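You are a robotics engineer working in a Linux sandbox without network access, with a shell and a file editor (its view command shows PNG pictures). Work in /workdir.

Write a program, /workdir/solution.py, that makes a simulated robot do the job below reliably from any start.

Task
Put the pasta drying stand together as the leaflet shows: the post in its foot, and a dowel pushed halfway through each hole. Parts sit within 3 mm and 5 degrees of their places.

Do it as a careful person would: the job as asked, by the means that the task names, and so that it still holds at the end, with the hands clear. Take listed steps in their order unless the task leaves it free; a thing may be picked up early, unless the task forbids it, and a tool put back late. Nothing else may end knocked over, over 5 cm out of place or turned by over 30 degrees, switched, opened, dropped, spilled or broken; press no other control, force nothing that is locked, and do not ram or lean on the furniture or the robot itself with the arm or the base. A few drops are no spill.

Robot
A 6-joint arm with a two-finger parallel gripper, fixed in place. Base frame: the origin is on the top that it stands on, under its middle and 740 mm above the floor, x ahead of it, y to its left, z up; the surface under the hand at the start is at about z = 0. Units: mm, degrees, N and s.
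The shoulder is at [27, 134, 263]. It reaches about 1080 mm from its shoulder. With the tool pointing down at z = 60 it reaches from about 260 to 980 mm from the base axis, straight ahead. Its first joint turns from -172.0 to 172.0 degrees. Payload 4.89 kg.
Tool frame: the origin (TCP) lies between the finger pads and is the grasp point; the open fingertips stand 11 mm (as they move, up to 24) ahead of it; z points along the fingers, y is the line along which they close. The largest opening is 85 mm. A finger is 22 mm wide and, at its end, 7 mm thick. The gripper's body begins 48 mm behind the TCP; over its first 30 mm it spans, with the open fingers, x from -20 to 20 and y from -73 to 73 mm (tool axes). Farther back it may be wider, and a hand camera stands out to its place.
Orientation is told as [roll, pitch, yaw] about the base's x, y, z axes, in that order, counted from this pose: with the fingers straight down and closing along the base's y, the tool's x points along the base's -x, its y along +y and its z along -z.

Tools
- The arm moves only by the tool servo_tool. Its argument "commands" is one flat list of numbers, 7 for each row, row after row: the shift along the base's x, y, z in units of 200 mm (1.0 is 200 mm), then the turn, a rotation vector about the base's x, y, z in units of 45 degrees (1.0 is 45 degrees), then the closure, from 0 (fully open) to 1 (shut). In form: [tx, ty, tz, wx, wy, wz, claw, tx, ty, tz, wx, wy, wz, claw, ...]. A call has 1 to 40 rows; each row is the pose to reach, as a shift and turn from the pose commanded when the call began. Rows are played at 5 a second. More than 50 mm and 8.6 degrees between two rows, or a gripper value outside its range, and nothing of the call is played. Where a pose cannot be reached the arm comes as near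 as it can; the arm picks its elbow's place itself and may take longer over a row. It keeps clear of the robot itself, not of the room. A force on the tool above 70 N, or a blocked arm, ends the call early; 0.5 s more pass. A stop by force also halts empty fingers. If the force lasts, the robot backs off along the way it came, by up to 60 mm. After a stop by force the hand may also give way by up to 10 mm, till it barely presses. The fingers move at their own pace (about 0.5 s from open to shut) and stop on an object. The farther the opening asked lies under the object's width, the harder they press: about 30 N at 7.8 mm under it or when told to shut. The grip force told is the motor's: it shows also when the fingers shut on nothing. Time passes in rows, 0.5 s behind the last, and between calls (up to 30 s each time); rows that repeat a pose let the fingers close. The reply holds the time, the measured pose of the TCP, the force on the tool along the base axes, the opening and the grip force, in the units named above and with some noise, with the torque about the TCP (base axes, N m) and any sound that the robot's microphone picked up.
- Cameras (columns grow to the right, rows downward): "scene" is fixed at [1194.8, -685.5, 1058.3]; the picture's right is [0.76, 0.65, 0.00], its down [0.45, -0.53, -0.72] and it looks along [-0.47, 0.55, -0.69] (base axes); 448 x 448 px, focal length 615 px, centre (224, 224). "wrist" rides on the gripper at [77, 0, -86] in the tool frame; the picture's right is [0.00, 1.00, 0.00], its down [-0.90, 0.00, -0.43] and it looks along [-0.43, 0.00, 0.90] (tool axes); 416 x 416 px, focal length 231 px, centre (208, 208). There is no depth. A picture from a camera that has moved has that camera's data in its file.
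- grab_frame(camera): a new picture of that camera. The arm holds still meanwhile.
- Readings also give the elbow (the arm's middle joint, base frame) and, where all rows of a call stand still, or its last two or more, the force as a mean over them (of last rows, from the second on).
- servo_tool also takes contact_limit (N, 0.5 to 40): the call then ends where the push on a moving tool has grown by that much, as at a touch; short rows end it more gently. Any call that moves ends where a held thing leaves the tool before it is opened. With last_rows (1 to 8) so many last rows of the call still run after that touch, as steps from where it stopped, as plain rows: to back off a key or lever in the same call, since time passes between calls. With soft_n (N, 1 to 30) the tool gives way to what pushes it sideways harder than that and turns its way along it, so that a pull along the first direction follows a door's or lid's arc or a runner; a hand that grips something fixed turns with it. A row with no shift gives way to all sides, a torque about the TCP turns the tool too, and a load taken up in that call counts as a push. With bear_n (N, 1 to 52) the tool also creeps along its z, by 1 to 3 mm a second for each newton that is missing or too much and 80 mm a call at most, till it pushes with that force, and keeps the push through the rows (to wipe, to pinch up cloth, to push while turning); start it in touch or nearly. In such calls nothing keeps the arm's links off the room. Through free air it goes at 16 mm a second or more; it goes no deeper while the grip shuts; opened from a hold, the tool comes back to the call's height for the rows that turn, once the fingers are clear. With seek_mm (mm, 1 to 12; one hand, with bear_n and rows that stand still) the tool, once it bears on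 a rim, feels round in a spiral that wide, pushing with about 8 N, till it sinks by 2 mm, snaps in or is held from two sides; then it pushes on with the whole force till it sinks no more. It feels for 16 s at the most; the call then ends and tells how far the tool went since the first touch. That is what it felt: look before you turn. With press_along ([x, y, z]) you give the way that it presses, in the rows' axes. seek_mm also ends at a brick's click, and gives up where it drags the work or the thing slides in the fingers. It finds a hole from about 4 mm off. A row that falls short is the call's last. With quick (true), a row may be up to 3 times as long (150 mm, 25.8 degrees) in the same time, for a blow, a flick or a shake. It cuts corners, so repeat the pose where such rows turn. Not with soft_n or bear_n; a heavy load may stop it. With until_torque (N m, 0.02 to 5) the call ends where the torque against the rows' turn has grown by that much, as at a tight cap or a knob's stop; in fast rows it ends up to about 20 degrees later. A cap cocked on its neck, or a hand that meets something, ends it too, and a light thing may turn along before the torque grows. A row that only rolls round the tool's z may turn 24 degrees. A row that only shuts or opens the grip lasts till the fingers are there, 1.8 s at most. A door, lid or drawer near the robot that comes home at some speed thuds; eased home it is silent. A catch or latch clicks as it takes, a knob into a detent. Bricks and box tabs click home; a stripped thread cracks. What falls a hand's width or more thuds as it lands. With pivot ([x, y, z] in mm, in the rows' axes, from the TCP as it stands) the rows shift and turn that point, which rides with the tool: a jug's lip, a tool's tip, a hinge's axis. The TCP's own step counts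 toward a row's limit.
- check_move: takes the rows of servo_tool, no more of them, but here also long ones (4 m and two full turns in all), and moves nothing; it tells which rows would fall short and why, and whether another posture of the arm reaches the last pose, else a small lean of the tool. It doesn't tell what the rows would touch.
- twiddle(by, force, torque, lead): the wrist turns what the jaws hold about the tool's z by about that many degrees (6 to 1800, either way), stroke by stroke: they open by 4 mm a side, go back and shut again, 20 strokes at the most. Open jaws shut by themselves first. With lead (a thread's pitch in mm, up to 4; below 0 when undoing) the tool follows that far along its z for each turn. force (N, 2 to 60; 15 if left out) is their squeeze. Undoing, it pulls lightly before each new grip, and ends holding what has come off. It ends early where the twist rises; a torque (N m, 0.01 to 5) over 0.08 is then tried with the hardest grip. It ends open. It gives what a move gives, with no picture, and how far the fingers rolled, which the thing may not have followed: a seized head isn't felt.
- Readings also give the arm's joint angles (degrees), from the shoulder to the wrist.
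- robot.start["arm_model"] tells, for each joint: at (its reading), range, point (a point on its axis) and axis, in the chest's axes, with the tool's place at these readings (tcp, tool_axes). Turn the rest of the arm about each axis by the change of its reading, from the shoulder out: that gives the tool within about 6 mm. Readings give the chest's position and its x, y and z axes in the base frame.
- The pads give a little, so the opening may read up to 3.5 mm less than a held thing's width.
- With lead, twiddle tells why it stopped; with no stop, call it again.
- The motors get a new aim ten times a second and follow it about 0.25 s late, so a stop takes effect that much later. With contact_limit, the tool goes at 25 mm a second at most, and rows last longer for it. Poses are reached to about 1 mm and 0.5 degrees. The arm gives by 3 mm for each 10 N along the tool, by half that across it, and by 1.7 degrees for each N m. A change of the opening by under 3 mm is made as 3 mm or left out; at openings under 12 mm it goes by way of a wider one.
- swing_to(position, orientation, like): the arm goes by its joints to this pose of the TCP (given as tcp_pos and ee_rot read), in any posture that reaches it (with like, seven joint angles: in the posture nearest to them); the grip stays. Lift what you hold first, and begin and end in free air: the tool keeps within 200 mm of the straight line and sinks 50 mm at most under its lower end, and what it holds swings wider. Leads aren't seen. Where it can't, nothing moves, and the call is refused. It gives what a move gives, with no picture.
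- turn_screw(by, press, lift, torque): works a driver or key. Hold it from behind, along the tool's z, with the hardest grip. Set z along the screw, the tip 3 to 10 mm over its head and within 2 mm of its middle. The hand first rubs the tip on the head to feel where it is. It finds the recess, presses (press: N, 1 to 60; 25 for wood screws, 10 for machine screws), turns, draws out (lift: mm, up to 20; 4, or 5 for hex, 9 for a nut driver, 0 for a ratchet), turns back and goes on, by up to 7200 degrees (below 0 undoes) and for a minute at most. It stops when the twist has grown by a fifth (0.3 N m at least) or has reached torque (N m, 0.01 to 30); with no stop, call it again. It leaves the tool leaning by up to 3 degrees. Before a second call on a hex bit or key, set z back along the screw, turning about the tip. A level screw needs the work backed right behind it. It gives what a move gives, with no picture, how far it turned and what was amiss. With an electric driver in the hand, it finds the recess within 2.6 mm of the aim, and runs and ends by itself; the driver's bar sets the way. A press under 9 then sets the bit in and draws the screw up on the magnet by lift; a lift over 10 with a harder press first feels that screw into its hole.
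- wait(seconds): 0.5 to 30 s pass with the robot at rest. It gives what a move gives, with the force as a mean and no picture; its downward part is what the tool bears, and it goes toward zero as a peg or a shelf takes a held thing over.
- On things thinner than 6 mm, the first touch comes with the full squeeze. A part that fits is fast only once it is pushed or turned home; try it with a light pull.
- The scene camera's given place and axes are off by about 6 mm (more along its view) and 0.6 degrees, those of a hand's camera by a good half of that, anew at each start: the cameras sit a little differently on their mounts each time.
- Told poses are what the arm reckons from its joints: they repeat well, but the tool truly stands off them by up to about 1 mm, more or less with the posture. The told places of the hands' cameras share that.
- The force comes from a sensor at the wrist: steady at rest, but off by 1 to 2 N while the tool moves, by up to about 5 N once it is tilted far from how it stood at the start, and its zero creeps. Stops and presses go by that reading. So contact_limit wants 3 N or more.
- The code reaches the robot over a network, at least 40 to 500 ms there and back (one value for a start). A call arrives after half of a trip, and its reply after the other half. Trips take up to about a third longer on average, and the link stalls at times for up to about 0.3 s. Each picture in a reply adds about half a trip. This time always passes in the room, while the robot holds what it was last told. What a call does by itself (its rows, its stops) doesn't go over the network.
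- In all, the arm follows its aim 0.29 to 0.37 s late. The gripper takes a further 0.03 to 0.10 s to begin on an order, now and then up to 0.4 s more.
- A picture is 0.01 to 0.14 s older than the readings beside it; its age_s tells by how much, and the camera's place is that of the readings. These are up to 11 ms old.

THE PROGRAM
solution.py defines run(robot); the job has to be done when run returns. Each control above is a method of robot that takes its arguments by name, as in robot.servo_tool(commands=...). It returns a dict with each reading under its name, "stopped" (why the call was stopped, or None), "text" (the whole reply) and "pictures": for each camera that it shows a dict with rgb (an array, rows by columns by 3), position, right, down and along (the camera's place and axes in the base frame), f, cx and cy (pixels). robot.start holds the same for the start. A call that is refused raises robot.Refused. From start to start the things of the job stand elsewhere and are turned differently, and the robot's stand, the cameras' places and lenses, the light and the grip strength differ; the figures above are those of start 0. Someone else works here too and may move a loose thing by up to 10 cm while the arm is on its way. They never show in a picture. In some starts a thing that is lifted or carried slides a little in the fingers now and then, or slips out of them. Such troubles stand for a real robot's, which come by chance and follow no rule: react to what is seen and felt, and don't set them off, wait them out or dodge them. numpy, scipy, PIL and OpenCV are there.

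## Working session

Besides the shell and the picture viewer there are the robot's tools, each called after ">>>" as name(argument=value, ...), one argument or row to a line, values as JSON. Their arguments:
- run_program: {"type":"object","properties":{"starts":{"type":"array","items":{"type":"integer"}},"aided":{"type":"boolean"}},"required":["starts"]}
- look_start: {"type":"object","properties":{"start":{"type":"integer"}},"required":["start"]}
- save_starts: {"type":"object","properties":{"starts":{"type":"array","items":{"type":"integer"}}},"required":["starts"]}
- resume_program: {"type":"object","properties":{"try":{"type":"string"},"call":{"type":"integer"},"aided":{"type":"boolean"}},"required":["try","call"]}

Start 0 reads:
time_s: 0.0
tcp_pos: [413.9, 225.6, 272.1]
ee_rot: [0.0, 0.0, 0.0]
ft_force: [0.0, 0.0, 0.0]
ft_torque: [0.0, 0.0, 0.0]
grip_width: 85.1
grasp_force: 0.1
joint angles: [13.9, -7.5, 0.0, 123.2, 115.7, 90.0, 13.9]
elbow: [5.1, -6.0, 684.1]
chest position: [0.0, 0.2, 263.1]
chest axes: [[1.0, 0.0, 0.0], [0.0, 1.0, 0.0], [0.0, 0.0, 1.0]]
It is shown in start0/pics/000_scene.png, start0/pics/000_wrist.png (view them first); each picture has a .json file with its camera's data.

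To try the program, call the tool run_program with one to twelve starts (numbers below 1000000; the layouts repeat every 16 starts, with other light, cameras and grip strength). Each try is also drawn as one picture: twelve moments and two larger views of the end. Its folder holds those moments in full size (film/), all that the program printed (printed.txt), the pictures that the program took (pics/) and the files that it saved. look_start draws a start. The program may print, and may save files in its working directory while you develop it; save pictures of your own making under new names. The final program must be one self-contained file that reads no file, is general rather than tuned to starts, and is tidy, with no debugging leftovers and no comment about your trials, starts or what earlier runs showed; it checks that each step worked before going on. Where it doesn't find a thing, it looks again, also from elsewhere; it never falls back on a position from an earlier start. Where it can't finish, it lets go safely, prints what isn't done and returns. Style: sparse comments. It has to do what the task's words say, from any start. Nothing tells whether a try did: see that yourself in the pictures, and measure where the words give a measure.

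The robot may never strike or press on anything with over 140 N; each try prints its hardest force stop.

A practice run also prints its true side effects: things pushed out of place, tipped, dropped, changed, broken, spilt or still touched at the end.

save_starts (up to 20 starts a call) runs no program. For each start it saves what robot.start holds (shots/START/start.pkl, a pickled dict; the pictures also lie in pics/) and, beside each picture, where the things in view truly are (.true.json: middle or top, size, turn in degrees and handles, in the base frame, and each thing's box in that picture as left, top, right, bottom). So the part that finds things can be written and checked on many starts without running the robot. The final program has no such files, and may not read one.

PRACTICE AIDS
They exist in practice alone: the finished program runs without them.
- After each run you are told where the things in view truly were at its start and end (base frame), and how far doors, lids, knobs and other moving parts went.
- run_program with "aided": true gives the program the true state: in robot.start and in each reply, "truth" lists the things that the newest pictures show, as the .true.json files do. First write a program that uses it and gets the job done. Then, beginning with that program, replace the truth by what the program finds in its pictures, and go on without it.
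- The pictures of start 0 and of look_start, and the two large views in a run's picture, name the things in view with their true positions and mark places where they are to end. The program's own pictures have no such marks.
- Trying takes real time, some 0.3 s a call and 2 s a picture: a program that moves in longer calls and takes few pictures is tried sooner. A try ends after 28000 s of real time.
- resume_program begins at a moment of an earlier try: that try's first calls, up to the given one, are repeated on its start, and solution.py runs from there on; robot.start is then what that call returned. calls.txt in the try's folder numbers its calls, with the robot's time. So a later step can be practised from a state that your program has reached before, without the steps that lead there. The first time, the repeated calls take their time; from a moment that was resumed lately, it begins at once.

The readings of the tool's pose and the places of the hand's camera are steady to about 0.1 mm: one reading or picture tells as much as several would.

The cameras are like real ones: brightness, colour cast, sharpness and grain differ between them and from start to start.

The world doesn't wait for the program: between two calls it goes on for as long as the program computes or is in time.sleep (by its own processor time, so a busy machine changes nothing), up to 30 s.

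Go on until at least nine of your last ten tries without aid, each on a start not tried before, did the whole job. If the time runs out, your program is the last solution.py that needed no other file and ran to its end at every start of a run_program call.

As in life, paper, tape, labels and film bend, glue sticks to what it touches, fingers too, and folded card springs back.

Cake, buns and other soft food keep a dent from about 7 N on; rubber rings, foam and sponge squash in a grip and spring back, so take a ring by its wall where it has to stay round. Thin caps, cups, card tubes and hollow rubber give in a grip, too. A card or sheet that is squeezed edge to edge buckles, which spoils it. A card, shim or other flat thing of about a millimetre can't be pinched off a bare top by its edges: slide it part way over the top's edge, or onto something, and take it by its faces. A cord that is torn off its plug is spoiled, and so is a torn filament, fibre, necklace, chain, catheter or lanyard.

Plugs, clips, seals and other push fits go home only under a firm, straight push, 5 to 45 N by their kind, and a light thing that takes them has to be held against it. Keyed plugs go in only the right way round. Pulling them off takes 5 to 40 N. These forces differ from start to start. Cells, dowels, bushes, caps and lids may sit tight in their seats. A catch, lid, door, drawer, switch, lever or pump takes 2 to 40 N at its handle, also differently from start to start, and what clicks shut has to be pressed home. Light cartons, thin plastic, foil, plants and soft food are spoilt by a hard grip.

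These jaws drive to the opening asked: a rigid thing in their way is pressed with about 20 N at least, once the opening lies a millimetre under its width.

```bash
cd /workdir; ls -laR . | head -50; cat start0/pics/*.json
```

```text
.:
total 16
drwxr-xr-x  4 agent agent 4096 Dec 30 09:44 .
drwxr-xr-x 22 root  root  4096 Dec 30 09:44 ..
drwxr-xr-x  2 agent agent 4096 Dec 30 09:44 pics
drwxr-xr-x  3 agent agent 4096 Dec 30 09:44 start0

./pics:
total 8
drwxr-xr-x 2 agent agent 4096 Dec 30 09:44 .
drwxr-xr-x 4 agent agent 4096 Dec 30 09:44 ..

./start0:
total 12
drwxr-xr-x 3 agent agent 4096 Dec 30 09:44 .
drwxr-xr-x 4 agent agent 4096 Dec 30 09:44 ..
drwxr-xr-x 2 agent agent 4096 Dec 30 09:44 pics

./start0/pics:
total 620
drwxr-xr-x 2 agent agent   4096 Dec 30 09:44 .
drwxr-xr-x 3 agent agent   4096 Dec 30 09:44 ..
-rw-r--r-- 1 agent agent    196 Jan  1  1970 000_scene.json
-rw-r--r-- 1 agent agent 367762 Jan  1  1970 000_scene.png
-rw-r--r-- 1 agent agent    192 Jan  1  1970 000_wrist.json
-rw-r--r-- 1 agent agent 246449 Jan  1  1970 000_wrist.png
{"position": [1194.8, -685.5, 1058.3], "right": [0.7598, 0.6502, 0.0], "down": [0.4505, -0.5265, -0.721], "along": [-0.4688, 0.5478, -0.6929], "f": 615.4, "cx": 224.0, "cy": 224.0, "age_s": 0.034}{"position": [336.1, 225.8, 358.3], "right": [-0.0018, 1.0, 0.0007], "down": [0.9034, 0.0013, 0.4287], "along": [0.4287, 0.0014, -0.9034], "f": 230.8, "cx": 208.0, "cy": 208.0, "age_s": 0.028}
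```

View /workdir/start0/pics/000_scene.png

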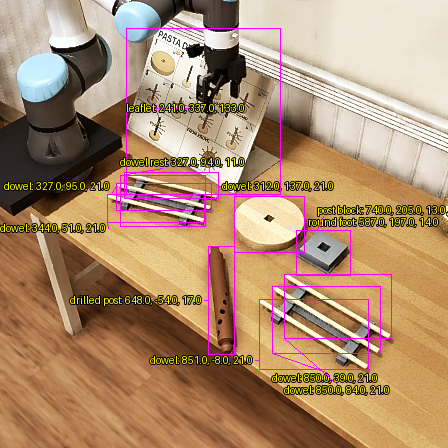

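View /workdir/start0/pics/000_wrist.png

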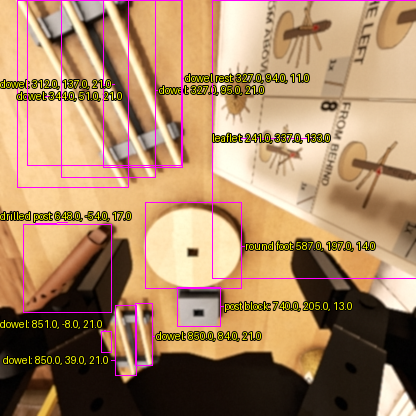

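>>> save_starts(
  starts=[0,1,2,3,4,5,6,7,8,9,10,11,12,13,14,15],
)

```text
shots/0: start.pkl, pics/000_scene.true.json, pics/000_wrist.true.json
shots/1: start.pkl, pics/000_scene.true.json, pics/000_wrist.true.json
shots/2: start.pkl, pics/000_scene.true.json, pics/000_wrist.true.json
shots/3: start.pkl, pics/000_scene.true.json, pics/000_wrist.true.json
shots/4: start.pkl, pics/000_scene.true.json, pics/000_wrist.true.json
shots/5: start.pkl, pics/000_scene.true.json, pics/000_wrist.true.json
shots/6: start.pkl, pics/000_scene.true.json, pics/000_wrist.true.json
shots/7: start.pkl, pics/000_scene.true.json, pics/000_wrist.true.json
shots/8: start.pkl, pics/000_scene.true.json, pics/000_wrist.true.json
shots/9: start.pkl, pics/000_scene.true.json, pics/000_wrist.true.json
shots/10: start.pkl, pics/000_scene.true.json, pics/000_wrist.true.json
shots/11: start.pkl, pics/000_scene.true.json, pics/000_wrist.true.json
shots/12: start.pkl, pics/000_scene.true.json, pics/000_wrist.true.json
shots/13: start.pkl, pics/000_scene.true.json, pics/000_wrist.true.json
shots/14: start.pkl, pics/000_scene.true.json, pics/000_wrist.true.json
shots/15: start.pkl, pics/000_scene.true.json, pics/000_wrist.true.json
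```

>>> look_start(
  start=1,
)

```text
time_s: 0.0
tcp_pos: [562.5, -1.1, 261.1]
ee_rot: [0.0, 0.0, 0.0]
ft_force: [0.0, 0.0, 0.0]
ft_torque: [0.0, 0.0, 0.0]
grip_width: 85.1
grasp_force: 0.1
joint angles: [-15.6, 5.1, 0.0, 112.7, 117.8, 90.0, -15.6]
elbow: [97.9, -3.0, 685.9]
chest position: [0.1, 0.0, 263.0]
chest axes: [[1.0, 0.0, 0.0], [0.0, 1.0, 0.0], [0.0, 0.0, 1.0]]
pictures: runs/002_start1/pics/000_scene.png, runs/002_start1/pics/000_wrist.png
```

```bash
cd /workdir; cat shots/0/pics/000_scene.true.json; echo; cat shots/0/pics/000_wrist.true.json; echo; python3 -c "
import pickle
s=pickle.load(open('shots/0/start.pkl','rb'))
for k,v in s.items():
    if k!='pictures': print(k,v)
print({k:(v if k!='rgb' else v.shape) for k,v in s['pictures']['scene'].items()})
"; nproc; free -g; python3 -c "import cv2,scipy,numpy;print(cv2.__version__,scipy.__version__,numpy.__version__)"; pip list 2>/dev/null
```

```text
{"time_s": 0.0, "things": [{"name": "round foot", "centre": [587.0, 197.0, 14.0], "size": [169.0, 169.0, 28.0], "yaw": 179.0, "tilt": 0, "foot_top_z": [0.0, 28.0], "box": [234, 196, 304, 252]}, {"name": "drilled post", "centre": [648.0, -54.0, 17.0], "size": [34.0, 34.0, 285.0], "yaw": 46.0, "tilt": 90, "foot_top_z": [-1.0, 35.0], "box": [208, 246, 234, 354]}, {"name": "dowel", "centre": [344.0, 51.0, 21.0], "size": [260.0, 10.0, 10.0], "yaw": 20.0, "tilt": 8, "foot_top_z": [15.0, 27.0], "box": [107, 194, 204, 222]}, {"name": "dowel", "centre": [327.0, 95.0, 21.0], "size": [260.0, 10.0, 10.0], "yaw": 20.0, "tilt": 8, "foot_top_z": [15.0, 27.0], "box": [116, 183, 211, 210]}, {"name": "dowel", "centre": [312.0, 137.0, 21.0], "size": [260.0, 10.0, 10.0], "yaw": 20.0, "tilt": 8, "foot_top_z": [15.0, 27.0], "box": [124, 172, 218, 198]}, {"name": "dowel", "centre":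 [851.0, -8.0, 21.0], "size": [260.0, 10.0, 10.0], "yaw": 1.0, "tilt": 8, "foot_top_z": [15.0, 27.0], "box": [259, 299, 368, 369]}, {"name": "dowel", "centre": [850.0, 39.0, 21.0], "size": [260.0, 10.0, 10.0], "yaw": 1.0, "tilt": 8, "foot_top_z": [15.0, 27.0], "box": [272, 286, 380, 353]}, {"name": "dowel", "centre": [850.0, 84.0, 21.0], "size": [260.0, 10.0, 10.0], "yaw": 1.0, "tilt": 8, "foot_top_z": [15.0, 27.0], "box": [284, 274, 391, 338]}, {"name": "leaflet", "centre": [241.0, 337.0, 133.0], "size": [420.0, 193.0, 265.0], "yaw": -2.0, "tilt": 0, "foot_top_z": [0.0, 265.0], "box": [126, 28, 280, 194]}, {"name": "dowel rest", "centre": [327.0, 94.0, 11.0], "size": [180.0, 124.0, 22.0], "yaw": 20.0, "tilt": 0, "foot_top_z": [0.0, 22.0], "box": [120, 175, 205, 226]}, {"name": "post block", "centre": [740.0, 205.0, 13.0], "size": [90.0, 90.0, 26.0], "yaw": 0.0, "tilt": 0, "foot_top_z": [0.0, 26.0], "box": [296, 230, 350, 275]}]}
{"time_s": 0.0, "things": [{"name": "round foot", "centre": [587.0, 197.0, 14.0], "size": [169.0, 169.0, 28.0], "yaw": 179.0, "tilt": 0, "foot_top_z": [0.0, 28.0], "box": [145, 202, 241, 288]}, {"name": "drilled post", "centre": [648.0, -54.0, 17.0], "size": [34.0, 34.0, 285.0], "yaw": 46.0, "tilt": 90, "foot_top_z": [-1.0, 35.0], "box": [23, 224, 111, 312]}, {"name": "dowel", "centre": [344.0, 51.0, 21.0], "size": [260.0, 10.0, 10.0], "yaw": 20.0, "tilt": 8, "foot_top_z": [15.0, 27.0], "box": [17, 0, 128, 187]}, {"name": "dowel", "centre": [327.0, 95.0, 21.0], "size": [260.0, 10.0, 10.0], "yaw": 20.0, "tilt": 8, "foot_top_z": [15.0, 27.0], "box": [61, 0, 155, 177]}, {"name": "dowel", "centre": [312.0, 137.0, 21.0], "size": [260.0, 10.0, 10.0], "yaw": 20.0, "tilt": 8, "foot_top_z": [15.0, 27.0], "box": [103, 0, 182, 167]}, {"name": "dowel", "centre":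 [851.0, -8.0, 21.0], "size": [260.0, 10.0, 10.0], "yaw": 1.0, "tilt": 8, "foot_top_z": [15.0, 27.0], "box": [101, 331, 111, 352]}, {"name": "dowel", "centre": [850.0, 39.0, 21.0], "size": [260.0, 10.0, 10.0], "yaw": 1.0, "tilt": 8, "foot_top_z": [15.0, 27.0], "box": [115, 305, 136, 375]}, {"name": "dowel", "centre": [850.0, 84.0, 21.0], "size": [260.0, 10.0, 10.0], "yaw": 1.0, "tilt": 8, "foot_top_z": [15.0, 27.0], "box": [135, 303, 152, 365]}, {"name": "leaflet", "centre": [241.0, 337.0, 133.0], "size": [420.0, 193.0, 265.0], "yaw": -2.0, "tilt": 0, "foot_top_z": [0.0, 265.0], "box": [212, 0, 416, 278]}, {"name": "dowel rest", "centre": [327.0, 94.0, 11.0], "size": [180.0, 124.0, 22.0], "yaw": 20.0, "tilt": 0, "foot_top_z": [0.0, 22.0], "box": [27, 0, 181, 165]}, {"name": "post block", "centre": [740.0, 205.0, 13.0], "size": [90.0, 90.0, 26.0], "yaw": 0.0, "tilt": 0, "foot_top_z": [0.0, 26.0], "box": [177, 287, 220, 326]}]}
stopped None
text time_s: 0.0
tcp_pos: [413.9, 225.6, 272.1]
ee_rot: [0.0, 0.0, 0.0]
ft_force: [0.0, 0.0, 0.0]
ft_torque: [0.0, 0.0, 0.0]
grip_width: 85.1
grasp_force: 0.1
joint angles: [13.9, -7.5, 0.0, 123.2, 115.7, 90.0, 13.9]
elbow: [5.1, -6.0, 684.1]
chest position: [0.0, 0.2, 263.1]
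chest axes: [[1.0, 0.0, 0.0], [0.0, 1.0, 0.0], [0.0, 0.0, 1.0]]
time_s 0.0
tcp_pos [413.9, 225.6, 272.1]
ee_rot [0.0, 0.0, 0.0]
ft_force [0.0, 0.0, 0.0]
ft_torque [0.0, 0.0, 0.0]
grip_width 85.1
grasp_force 0.1
joint angles [13.9, -7.5, 0.0, 123.2, 115.7, 90.0, 13.9]
elbow [5.1, -6.0, 684.1]
chest position [0.0, 0.2, 263.1]
chest axes [[1.0, 0.0, 0.0], [0.0, 1.0, 0.0], [0.0, 0.0, 1.0]]
arm_model {'at': [13.9, -7.46, 0.0, 123.21, 115.72, 89.98, 13.89], 'range': [[-170.0, 170.0], [-95.0, 112.0], [0.0, 0.0], [2.0, 164.0], [-66.0, 273.0], [-170.0, 170.0], [-175.0, 175.0]], 'point': [[60.0, 0.0, 0.0], [26.8, 134.0, 0.0], [26.8, 134.0, 0.0], [4.7, -6.5, 421.4], [347.5, 78.4, 251.1], [316.9, 201.6, 251.1], [414.0, 225.7, 151.1]], 'axis': [[0.0, 0.0, 1.0], [-0.2403, 0.9707, 0.0], [0.0, 0.0, 0.0], [-0.2403, 0.9707, 0.0], [0.2403, -0.9707, 0.0], [-0.9707, -0.2403, 0.0005], [-0.0005, 0.0002, -1.0]], 'slides': [False, False, False, False, False, False, False], 'tcp': [413.9, 225.7, 9.0], 'tool_axes': [[-1.0, -0.0002, 0.0005], [-0.0002, 1.0, 0.0002], [-0.0005, 0.0002, -1.0]]}
{'position': array([1194.8, -685.5, 1058.3]), 'right': array([0.7598, 0.6502, 0.    ]), 'down': array([ 0.4505, -0.5265, -0.721 ]), 'along': array([-0.4688,  0.5478, -0.6929]), 'f': 615.4, 'cx': 224.0, 'cy': 224.0, 'age_s': 0.034, 'rgb': (448, 448, 3)}
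2
               total        used        free      shared  buff/cache   available
Mem:               3           0           3           0           0           3
Swap:              0           0           0
4.12.0 1.16.1 2.3.5
```

View /workdir/runs/002_start1/pics/000_scene.png

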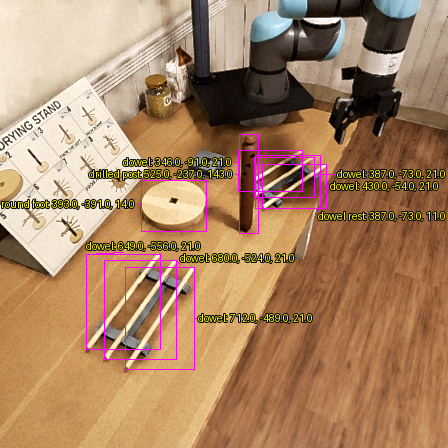

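```bash
cd /workdir; mkdir -p view; python3 -c "
import pickle,json,numpy as np,cv2
from PIL import Image
for g in range(4):
    ims=[]
    for i in range(4*g,4*g+4):
        s=pickle.load(open(f'shots/{i}/start.pkl','rb'))
        im=cv2.resize(s['pictures']['scene']['rgb'],None,fx=1.75,fy=1.75,interpolation=cv2.INTER_CUBIC).copy()
        cv2.putText(im,str(i),(10,30),0,1,(255,0,0),2)
        ims.append(im)
    Image.fromarray(np.vstack([np.hstack(ims[:2]),np.hstack(ims[2:])])).save(f'view/g{g}.png')
for i in range(16):
    s=pickle.load(open(f'shots/{i}/start.pkl','rb'))
    print('---',i,s['tcp_pos'],s['ee_rot'],s['pictures']['scene']['position'],s['pictures']['scene']['f'],s['pictures']['wrist']['f'],s['pictures']['wrist']['position'])
    seen=set()
    for c in ['scene','wrist']:
      for t in json.load(open(f'shots/{i}/pics/000_{c}.true.json'))['things']:
        k=(t['name'],tuple(t['centre']))
        if k in seen: continue
        seen.add(k)
        print('   ',t['name'],t['centre'],t['size'],t['yaw'],t['tilt'],t['foot_top_z'],{k:v for k,v in t.items() if k not in ('name','centre','size','yaw','tilt','foot_top_z','box')})
"
```

```text
--- 0 [413.9, 225.6, 272.1] [0.0, 0.0, 0.0] [1194.8 -685.5 1058.3] 615.4 230.8 [336.1 225.8 358.3]
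    round foot [587.0, 197.0, 14.0] [169.0, 169.0, 28.0] 179.0 0 [0.0, 28.0] {}
    drilled post [648.0, -54.0, 17.0] [34.0, 34.0, 285.0] 46.0 90 [-1.0, 35.0] {}
    dowel [344.0, 51.0, 21.0] [260.0, 10.0, 10.0] 20.0 8 [15.0, 27.0] {}
    dowel [327.0, 95.0, 21.0] [260.0, 10.0, 10.0] 20.0 8 [15.0, 27.0] {}
    dowel [312.0, 137.0, 21.0] [260.0, 10.0, 10.0] 20.0 8 [15.0, 27.0] {}
    dowel [851.0, -8.0, 21.0] [260.0, 10.0, 10.0] 1.0 8 [15.0, 27.0] {}
    dowel [850.0, 39.0, 21.0] [260.0, 10.0, 10.0] 1.0 8 [15.0, 27.0] {}
    dowel [850.0, 84.0, 21.0] [260.0, 10.0, 10.0] 1.0 8 [15.0, 27.0] {}
    leaflet [241.0, 337.0, 133.0] [420.0, 193.0, 265.0] -2.0 0 [0.0, 265.0] {}
    dowel rest [327.0, 94.0, 11.0] [180.0, 124.0, 22.0] 20.0 0 [0.0, 22.0] {}
    post block [740.0, 205.0, 13.0] [90.0, 90.0, 26.0] 0.0 0 [0.0, 26.0] {}
--- 1 [562.5, -1.1, 261.1] [0.0, 0.0, 0.0] [1169.6 -508.1  760.9] 404.6 230.8 [486.1  -0.7 347.6]
    round foot [393.0, -391.0, 14.0] [169.0, 169.0, 28.0] -126.0 0 [0.0, 28.0] {}
    drilled post [525.0, -237.0, 143.0] [34.0, 34.0, 285.0] 35.0 0 [0.0, 285.0] {}
    dowel [712.0, -489.0, 21.0] [260.0, 10.0, 10.0] 136.0 8 [15.0, 27.0] {}
    dowel [680.0, -524.0, 21.0] [260.0, 10.0, 10.0] 136.0 8 [15.0, 27.0] {}
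    dowel [649.0, -556.0, 21.0] [260.0, 10.0, 10.0] 136.0 8 [15.0, 27.0] {}
    dowel [430.0, -54.0, 21.0] [260.0, 10.0, 10.0] 114.0 8 [15.0, 27.0] {}
    dowel [387.0, -73.0, 21.0] [260.0, 10.0, 10.0] 114.0 8 [15.0, 27.0] {}
    dowel [346.0, -91.0, 21.0] [260.0, 10.0, 10.0] 114.0 8 [15.0, 27.0] {}
    dowel rest [387.0, -73.0, 11.0] [180.0, 124.0, 22.0] 114.0 0 [0.0, 22.0] {}
--- 2 [33.1, -505.9, 291.7] [0.0, 0.0, 0.0] [  387.2 -1239.3   838.5] 421.4 230.8 [ -43.9 -506.6  378. ]
    round foot [112.0, -574.0, 14.0] [169.0, 169.0, 28.0] 78.0 0 [0.0, 28.0] {}
    drilled post [-103.0, -414.0, 17.0] [34.0, 34.0, 285.0] 5.0 90 [-2.0, 36.0] {}
    dowel [262.0, -832.0, 21.0] [260.0, 10.0, 10.0] 102.0 8 [15.0, 27.0] {}
    dowel [216.0, -841.0, 21.0] [260.0, 10.0, 10.0] 102.0 8 [15.0, 27.0] {}
    dowel [172.0, -850.0, 21.0] [260.0, 10.0, 10.0] 102.0 8 [15.0, 27.0] {}
    dowel [230.0, -307.0, 21.0] [260.0, 10.0, 10.0] 102.0 8 [15.0, 27.0] {}
    dowel [183.0, -317.0, 21.0] [260.0, 10.0, 10.0] 102.0 8 [15.0, 27.0] {}
    dowel [140.0, -326.0, 21.0] [260.0, 10.0, 10.0] 102.0 8 [15.0, 27.0] {}
    post block [-5.0, -360.0, 13.0] [90.0, 90.0, 26.0] 90.0 0 [0.0, 26.0] {}
    dowel rest [184.0, -317.0, 11.0] [180.0, 124.0, 22.0] 102.0 0 [0.0, 22.0] {}
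    leaflet [-171.0, -810.0, 133.0] [420.0, 193.0, 265.0] 82.0 0 [0.0, 265.0] {}
--- 3 [167.1, -485.5, 281.5] [-0.1, 0.0, 0.0] [1096.8 -698.2  740.2] 375.5 230.8 [  91.  -486.   368.1]
    round foot [540.0, -581.0, 14.0] [169.0, 169.0, 28.0] -136.0 0 [0.0, 28.0] {}
    drilled post [440.0, -31.0, 17.0] [34.0, 34.0, 285.0] -127.0 90 [-2.0, 36.0] {}
    dowel [678.0, -324.0, 21.0] [260.0, 10.0, 10.0] 166.0 8 [15.0, 27.0] {}
    dowel [666.0, -370.0, 21.0] [260.0, 10.0, 10.0] 166.0 8 [15.0, 27.0] {}
    dowel [656.0, -413.0, 21.0] [260.0, 10.0, 10.0] 166.0 8 [15.0, 27.0] {}
    dowel [358.0, -99.0, 21.0] [260.0, 10.0, 10.0] 135.0 8 [15.0, 27.0] {}
    dowel [325.0, -133.0, 21.0] [260.0, 10.0, 10.0] 135.0 8 [15.0, 27.0] {}
    dowel [293.0, -164.0, 21.0] [260.0, 10.0, 10.0] 135.0 8 [15.0, 27.0] {}
    post block [251.0, -258.0, 13.0] [90.0, 90.0, 26.0] 135.0 0 [0.0, 26.0] {}
    leaflet [371.0, -712.0, 133.0] [420.0, 193.0, 265.0] 138.0 0 [0.0, 265.0] {}
    orzo jar [-88.0, -329.0, 63.0] [86.0, 86.0, 125.0] 145.0 0 [0.0, 125.0] {}
--- 4 [33.0, -593.1, 308.7] [0.0, 0.0, 0.0] [  749.9 -1530.    816. ] 529.1 230.8 [ -43.2 -593.7  395. ]
    round foot [125.0, -552.0, 14.0] [169.0, 169.0, 28.0] -81.0 0 [0.0, 28.0] {}
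    drilled post [19.0, -447.0, 17.0] [34.0, 34.0, 285.0] 90.0 90 [-2.0, 36.0] {}
    dowel [216.0, -851.0, 21.0] [260.0, 10.0, 10.0] 74.0 8 [15.0, 27.0] {}
    dowel [171.0, -839.0, 21.0] [260.0, 10.0, 10.0] 74.0 8 [15.0, 27.0] {}
    dowel [127.0, -827.0, 21.0] [260.0, 10.0, 10.0] 74.0 8 [15.0, 27.0] {}
    dowel [266.0, -246.0, 21.0] [260.0, 10.0, 10.0] 101.0 8 [15.0, 27.0] {}
    dowel [219.0, -255.0, 21.0] [260.0, 10.0, 10.0] 101.0 8 [15.0, 27.0] {}
    dowel [176.0, -263.0, 21.0] [260.0, 10.0, 10.0] 101.0 8 [15.0, 27.0] {}
    leaflet [-124.0, -830.0, 133.0] [420.0, 193.0, 265.0] 86.0 0 [0.0, 265.0] {}
    post block [-5.0, -360.0, 13.0] [90.0, 90.0, 26.0] 90.0 0 [0.0, 26.0] {}
    dowel rest [171.0, -839.0, 11.0] [180.0, 124.0, 22.0] 74.0 0 [0.0, 22.0] {}
--- 5 [256.4, -525.9, 275.1] [0.1, 0.0, 0.2] [  383.7 -1213.1   817.4] 443.0 230.8 [ 179.  -527.2  361.6]
    round foot [196.0, -569.0, 14.0] [169.0, 169.0, 28.0] -171.0 0 [0.0, 28.0] {}
    drilled post [242.0, -289.0, 17.0] [34.0, 34.0, 285.0] 177.0 90 [-2.0, 36.0] {}
    dowel [206.0, -833.0, 21.0] [260.0, 10.0, 10.0] 97.0 8 [15.0, 27.0] {}
    dowel [159.0, -838.0, 21.0] [260.0, 10.0, 10.0] 97.0 8 [15.0, 27.0] {}
    dowel [115.0, -844.0, 21.0] [260.0, 10.0, 10.0] 97.0 8 [15.0, 27.0] {}
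    dowel [189.0, -310.0, 21.0] [260.0, 10.0, 10.0] 90.0 8 [15.0, 27.0] {}
    dowel [142.0, -310.0, 21.0] [260.0, 10.0, 10.0] 90.0 8 [15.0, 27.0] {}
    dowel [97.0, -310.0, 21.0] [260.0, 10.0, 10.0] 90.0 8 [15.0, 27.0] {}
    dowel rest [143.0, -310.0, 11.0] [180.0, 124.0, 22.0] 90.0 0 [0.0, 22.0] {}
    post block [-5.0, -360.0, 13.0] [90.0, 90.0, 26.0] 90.0 0 [0.0, 26.0] {}
    dowel rest [160.0, -838.0, 11.0] [180.0, 124.0, 22.0] 97.0 0 [0.0, 22.0] {}
--- 6 [-2.9, -533.1, 352.9] [0.0, 0.0, 0.0] [619.1   9.1 822.1] 502.7 230.8 [ -80.6 -533.2  439.5]
    round foot [223.0, -566.0, 14.0] [169.0, 169.0, 28.0] 86.0 0 [0.0, 28.0] {}
    drilled post [-28.0, -589.0, 17.0] [34.0, 34.0, 285.0] 79.0 90 [-2.0, 36.0] {}
    dowel [254.0, -821.0, 21.0] [260.0, 10.0, 10.0] 119.0 8 [15.0, 27.0] {}
    dowel [213.0, -844.0, 21.0] [260.0, 10.0, 10.0] 119.0 8 [15.0, 27.0] {}
    dowel [174.0, -866.0, 21.0] [260.0, 10.0, 10.0] 119.0 8 [15.0, 27.0] {}
    dowel [188.0, -291.0, 21.0] [260.0, 10.0, 10.0] 100.0 8 [15.0, 27.0] {}
    dowel [142.0, -300.0, 21.0] [260.0, 10.0, 10.0] 100.0 8 [15.0, 27.0] {}
    dowel [98.0, -308.0, 21.0] [260.0, 10.0, 10.0] 100.0 8 [15.0, 27.0] {}
    post block [-5.0, -360.0, 13.0] [90.0, 90.0, 26.0] 90.0 0 [0.0, 26.0] {}
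    dowel rest [142.0, -300.0, 11.0] [180.0, 124.0, 22.0] 100.0 0 [0.0, 22.0] {}
--- 7 [482.6, 104.9, 313.9] [0.0, 0.0, 0.0] [1305.4  294.1  773.7] 371.8 230.8 [406.5 105.4 400.3]
    round foot [555.0, 17.0, 14.0] [169.0, 169.0, 28.0] -73.0 0 [0.0, 28.0] {}
    drilled post [448.0, -201.0, 17.0] [34.0, 34.0, 285.0] 46.0 90 [-2.0, 36.0] {}
    dowel [808.0, 247.0, 21.0] [260.0, 10.0, 10.0] -163.0 8 [15.0, 27.0] {}
    dowel [822.0, 201.0, 21.0] [260.0, 10.0, 10.0] -163.0 8 [15.0, 27.0] {}
    dowel [836.0, 159.0, 21.0] [260.0, 10.0, 10.0] -163.0 8 [15.0, 27.0] {}
    dowel [354.0, 278.0, 21.0] [260.0, 10.0, 10.0] 165.0 8 [15.0, 27.0] {}
    dowel [341.0, 232.0, 21.0] [260.0, 10.0, 10.0] 165.0 8 [15.0, 27.0] {}
    dowel [330.0, 189.0, 21.0] [260.0, 10.0, 10.0] 165.0 8 [15.0, 27.0] {}
    post block [360.0, -5.0, 13.0] [90.0, 90.0, 26.0] 180.0 0 [0.0, 26.0] {}
    dowel rest [342.0, 233.0, 11.0] [180.0, 124.0, 22.0] 165.0 0 [0.0, 22.0] {}
--- 8 [682.5, -196.0, 353.1] [0.1, -0.2, 0.0] [  821.1 -1491.8  1028.8] 615.4 230.8 [ 605.9 -195.4  439.4]
    round foot [5.0, -553.0, 14.0] [169.0, 169.0, 28.0] -92.0 0 [0.0, 28.0] {}
    drilled post [267.0, -344.0, 17.0] [34.0, 34.0, 285.0] 9.0 90 [-4.0, 38.0] {}
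    dowel [132.0, -839.0, 21.0] [260.0, 10.0, 10.0] 88.0 8 [15.0, 27.0] {}
    dowel [84.0, -838.0, 21.0] [260.0, 10.0, 10.0] 88.0 8 [15.0, 27.0] {}
    dowel [40.0, -837.0, 21.0] [260.0, 10.0, 10.0] 88.0 8 [15.0, 27.0] {}
    dowel [183.0, -294.0, 21.0] [260.0, 10.0, 10.0] 90.0 8 [15.0, 27.0] {}
    dowel [136.0, -294.0, 21.0] [260.0, 10.0, 10.0] 90.0 8 [15.0, 27.0] {}
    dowel [91.0, -294.0, 21.0] [260.0, 10.0, 10.0] 90.0 8 [15.0, 27.0] {}
--- 9 [534.1, -258.2, 333.2] [-0.1, -0.1, 0.0] [  600.4 -1196.6   743.8] 363.3 230.8 [ 456.8 -257.9  419.5]
    round foot [143.0, -531.0, 14.0] [169.0, 169.0, 28.0] 83.0 0 [0.0, 28.0] {}
    drilled post [-53.0, -414.0, 17.0] [34.0, 34.0, 285.0] -152.0 90 [-2.0, 36.0] {}
    dowel [267.0, -788.0, 21.0] [260.0, 10.0, 10.0] 81.0 8 [15.0, 27.0] {}
    dowel [220.0, -780.0, 21.0] [260.0, 10.0, 10.0] 81.0 8 [15.0, 27.0] {}
    dowel [176.0, -773.0, 21.0] [260.0, 10.0, 10.0] 81.0 8 [15.0, 27.0] {}
    dowel [273.0, -235.0, 21.0] [260.0, 10.0, 10.0] 84.0 8 [15.0, 27.0] {}
    dowel [226.0, -230.0, 21.0] [260.0, 10.0, 10.0] 84.0 8 [15.0, 27.0] {}
    dowel [182.0, -225.0, 21.0] [260.0, 10.0, 10.0] 84.0 8 [15.0, 27.0] {}
    dowel rest [227.0, -230.0, 11.0] [180.0, 124.0, 22.0] 84.0 0 [0.0, 22.0] {}
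--- 10 [759.4, 189.8, 155.6] [0.1, -0.1, 0.0] [1159.  -694.   792.1] 369.8 230.8 [683.  189.3 241.6]
    round foot [537.0, -108.0, 14.0] [169.0, 169.0, 28.0] -83.0 0 [0.0, 28.0] {}
    drilled post [686.0, -30.0, 17.0] [34.0, 34.0, 285.0] 165.0 90 [-2.0, 36.0] {}
    dowel [312.0, -385.0, 21.0] [260.0, 10.0, 10.0] -10.0 8 [15.0, 27.0] {}
    dowel [320.0, -339.0, 21.0] [260.0, 10.0, 10.0] -10.0 8 [15.0, 27.0] {}
    dowel [328.0, -295.0, 21.0] [260.0, 10.0, 10.0] -10.0 8 [15.0, 27.0] {}
    dowel [854.0, -313.0, 21.0] [260.0, 10.0, 10.0] -9.0 8 [15.0, 27.0] {}
    dowel [861.0, -266.0, 21.0] [260.0, 10.0, 10.0] -9.0 8 [15.0, 27.0] {}
    dowel [869.0, -222.0, 21.0] [260.0, 10.0, 10.0] -9.0 8 [15.0, 27.0] {}
    orzo jar [930.0, 195.0, 63.0] [86.0, 86.0, 125.0] 10.0 0 [0.0, 125.0] {}
    post block [740.0, -95.0, 13.0] [90.0, 90.0, 26.0] 0.0 0 [0.0, 26.0] {}
    leaflet [372.0, 115.0, 133.0] [420.0, 193.0, 265.0] -3.0 0 [0.0, 265.0] {}
--- 11 [16.7, -587.3, 349.2] [0.0, 0.0, 0.2] [  586.1 -1090.6   946.6] 357.8 230.8 [ -59.8 -587.9  435.5]
    round foot [7.0, -538.0, 14.0] [169.0, 169.0, 28.0] 91.0 0 [0.0, 28.0] {}
    drilled post [173.0, -525.0, 17.0] [34.0, 34.0, 285.0] 50.0 90 [-2.0, 36.0] {}
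    dowel [106.0, -777.0, 21.0] [260.0, 10.0, 10.0] 102.0 8 [15.0, 27.0] {}
    dowel [59.0, -787.0, 21.0] [260.0, 10.0, 10.0] 102.0 8 [15.0, 27.0] {}
    dowel [16.0, -796.0, 21.0] [260.0, 10.0, 10.0] 102.0 8 [15.0, 27.0] {}
    dowel [293.0, -280.0, 21.0] [260.0, 10.0, 10.0] 86.0 8 [15.0, 27.0] {}
    dowel [246.0, -277.0, 21.0] [260.0, 10.0, 10.0] 86.0 8 [15.0, 27.0] {}
    dowel [201.0, -274.0, 21.0] [260.0, 10.0, 10.0] 86.0 8 [15.0, 27.0] {}
    dowel rest [60.0, -787.0, 11.0] [180.0, 124.0, 22.0] 102.0 0 [0.0, 22.0] {}
    post block [-5.0, -360.0, 13.0] [90.0, 90.0, 26.0] 90.0 0 [0.0, 26.0] {}
    leaflet [-176.0, -867.0, 133.0] [420.0, 193.0, 265.0] 88.0 0 [0.0, 265.0] {}
--- 12 [-161.5, 587.9, 316.4] [0.0, 0.0, 0.0] [ 621.8 1246.6  661.2] 360.9 230.8 [-237.9  588.3  402.8]
    round foot [278.0, 494.0, 14.0] [169.0, 169.0, 28.0] 69.0 0 [0.0, 28.0] {}
    drilled post [508.0, 479.0, 17.0] [34.0, 34.0, 285.0] 139.0 90 [-2.0, 36.0] {}
    dowel [460.0, 735.0, 21.0] [260.0, 10.0, 10.0] -136.0 8 [15.0, 27.0] {}
    dowel [493.0, 701.0, 21.0] [260.0, 10.0, 10.0] -136.0 8 [15.0, 27.0] {}
    dowel [525.0, 669.0, 21.0] [260.0, 10.0, 10.0] -136.0 8 [15.0, 27.0] {}
    dowel [-2.0, 382.0, 21.0] [260.0, 10.0, 10.0] -131.0 8 [15.0, 27.0] {}
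    dowel [33.0, 350.0, 21.0] [260.0, 10.0, 10.0] -131.0 8 [15.0, 27.0] {}
    dowel [67.0, 321.0, 21.0] [260.0, 10.0, 10.0] -131.0 8 [15.0, 27.0] {}
    dowel rest [33.0, 351.0, 11.0] [180.0, 124.0, 22.0] -131.0 0 [0.0, 22.0] {}
--- 13 [533.3, 360.9, 283.1] [0.0, 0.1, -0.1] [1225.9  374.7  799.5] 417.2 230.8 [457.5 360.9 369.9]
    round foot [562.0, 171.0, 14.0] [169.0, 169.0, 28.0] -157.0 0 [0.0, 28.0] {}
    drilled post [582.0, -15.0, 17.0] [34.0, 34.0, 285.0] -78.0 90 [-2.0, 36.0] {}
    dowel [863.0, 144.0, 21.0] [260.0, 10.0, 10.0] -174.0 8 [15.0, 27.0] {}
    dowel [867.0, 97.0, 21.0] [260.0, 10.0, 10.0] -174.0 8 [15.0, 27.0] {}
    dowel [872.0, 53.0, 21.0] [260.0, 10.0, 10.0] -174.0 8 [15.0, 27.0] {}
    dowel [303.0, 291.0, 21.0] [260.0, 10.0, 10.0] 175.0 8 [15.0, 27.0] {}
    dowel [300.0, 244.0, 21.0] [260.0, 10.0, 10.0] 175.0 8 [15.0, 27.0] {}
    dowel [296.0, 199.0, 21.0] [260.0, 10.0, 10.0] 175.0 8 [15.0, 27.0] {}
    dowel rest [300.0, 244.0, 11.0] [180.0, 124.0, 22.0] 175.0 0 [0.0, 22.0] {}
--- 14 [760.3, 90.9, 155.3] [0.0, 0.0, 0.0] [  73.8 -539.5  939.1] 440.9 230.8 [684.4  90.7 242. ]
    round foot [533.0, -296.0, 14.0] [169.0, 169.0, 28.0] -22.0 0 [0.0, 28.0] {}
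    drilled post [780.0, -345.0, 17.0] [34.0, 34.0, 285.0] 71.0 90 [-2.0, 36.0] {}
    dowel [271.0, -396.0, 21.0] [260.0, 10.0, 10.0] 3.0 8 [15.0, 27.0] {}
    dowel [269.0, -349.0, 21.0] [260.0, 10.0, 10.0] 3.0 8 [15.0, 27.0] {}
    dowel [267.0, -304.0, 21.0] [260.0, 10.0, 10.0] 3.0 8 [15.0, 27.0] {}
    dowel [827.0, -277.0, 21.0] [260.0, 10.0, 10.0] 2.0 8 [15.0, 27.0] {}
    dowel [825.0, -230.0, 21.0] [260.0, 10.0, 10.0] 2.0 8 [15.0, 27.0] {}
    dowel [824.0, -185.0, 21.0] [260.0, 10.0, 10.0] 2.0 8 [15.0, 27.0] {}
    orzo jar [930.0, 195.0, 63.0] [86.0, 86.0, 125.0] 10.0 0 [0.0, 125.0] {}
    post block [740.0, -95.0, 13.0] [90.0, 90.0, 26.0] 0.0 0 [0.0, 26.0] {}
    durum flour bag [1070.0, 185.0, 90.0] [117.0, 81.0, 180.0] -8.0 0 [0.0, 180.0] {}
    dowel rest [825.0, -231.0, 11.0] [180.0, 124.0, 22.0] 2.0 0 [0.0, 22.0] {}
    leaflet [418.0, 11.0, 133.0] [420.0, 193.0, 265.0] -6.0 0 [0.0, 265.0] {}
--- 15 [404.5, 395.1, 295.3] [0.0, 0.0, -0.1] [-766.   624.8 1001.7] 615.4 230.8 [326.8 395.4 381.7]
    round foot [317.0, 460.0, 14.0] [169.0, 169.0, 28.0] -29.0 0 [0.0, 28.0] {}
    drilled post [367.0, 223.0, 17.0] [34.0, 34.0, 285.0] -46.0 90 [-2.0, 36.0] {}
    dowel [456.0, 678.0, 21.0] [260.0, 10.0, 10.0] -123.0 8 [15.0, 27.0] {}
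    dowel [495.0, 652.0, 21.0] [260.0, 10.0, 10.0] -123.0 8 [15.0, 27.0] {}
    dowel [532.0, 627.0, 21.0] [260.0, 10.0, 10.0] -123.0 8 [15.0, 27.0] {}
    dowel [19.0, 394.0, 21.0] [260.0, 10.0, 10.0] -142.0 8 [15.0, 27.0] {}
    dowel [48.0, 357.0, 21.0] [260.0, 10.0, 10.0] -142.0 8 [15.0, 27.0] {}
    dowel [75.0, 321.0, 21.0] [260.0, 10.0, 10.0] -142.0 8 [15.0, 27.0] {}
    post block [258.0, 251.0, 13.0] [90.0, 90.0, 26.0] -135.0 0 [0.0, 26.0] {}
    dowel rest [495.0, 652.0, 11.0] [180.0, 124.0, 22.0] -123.0 0 [0.0, 22.0] {}
    leaflet [766.0, 508.0, 133.0] [420.0, 193.0, 265.0] -144.0 0 [0.0, 265.0] {}
```

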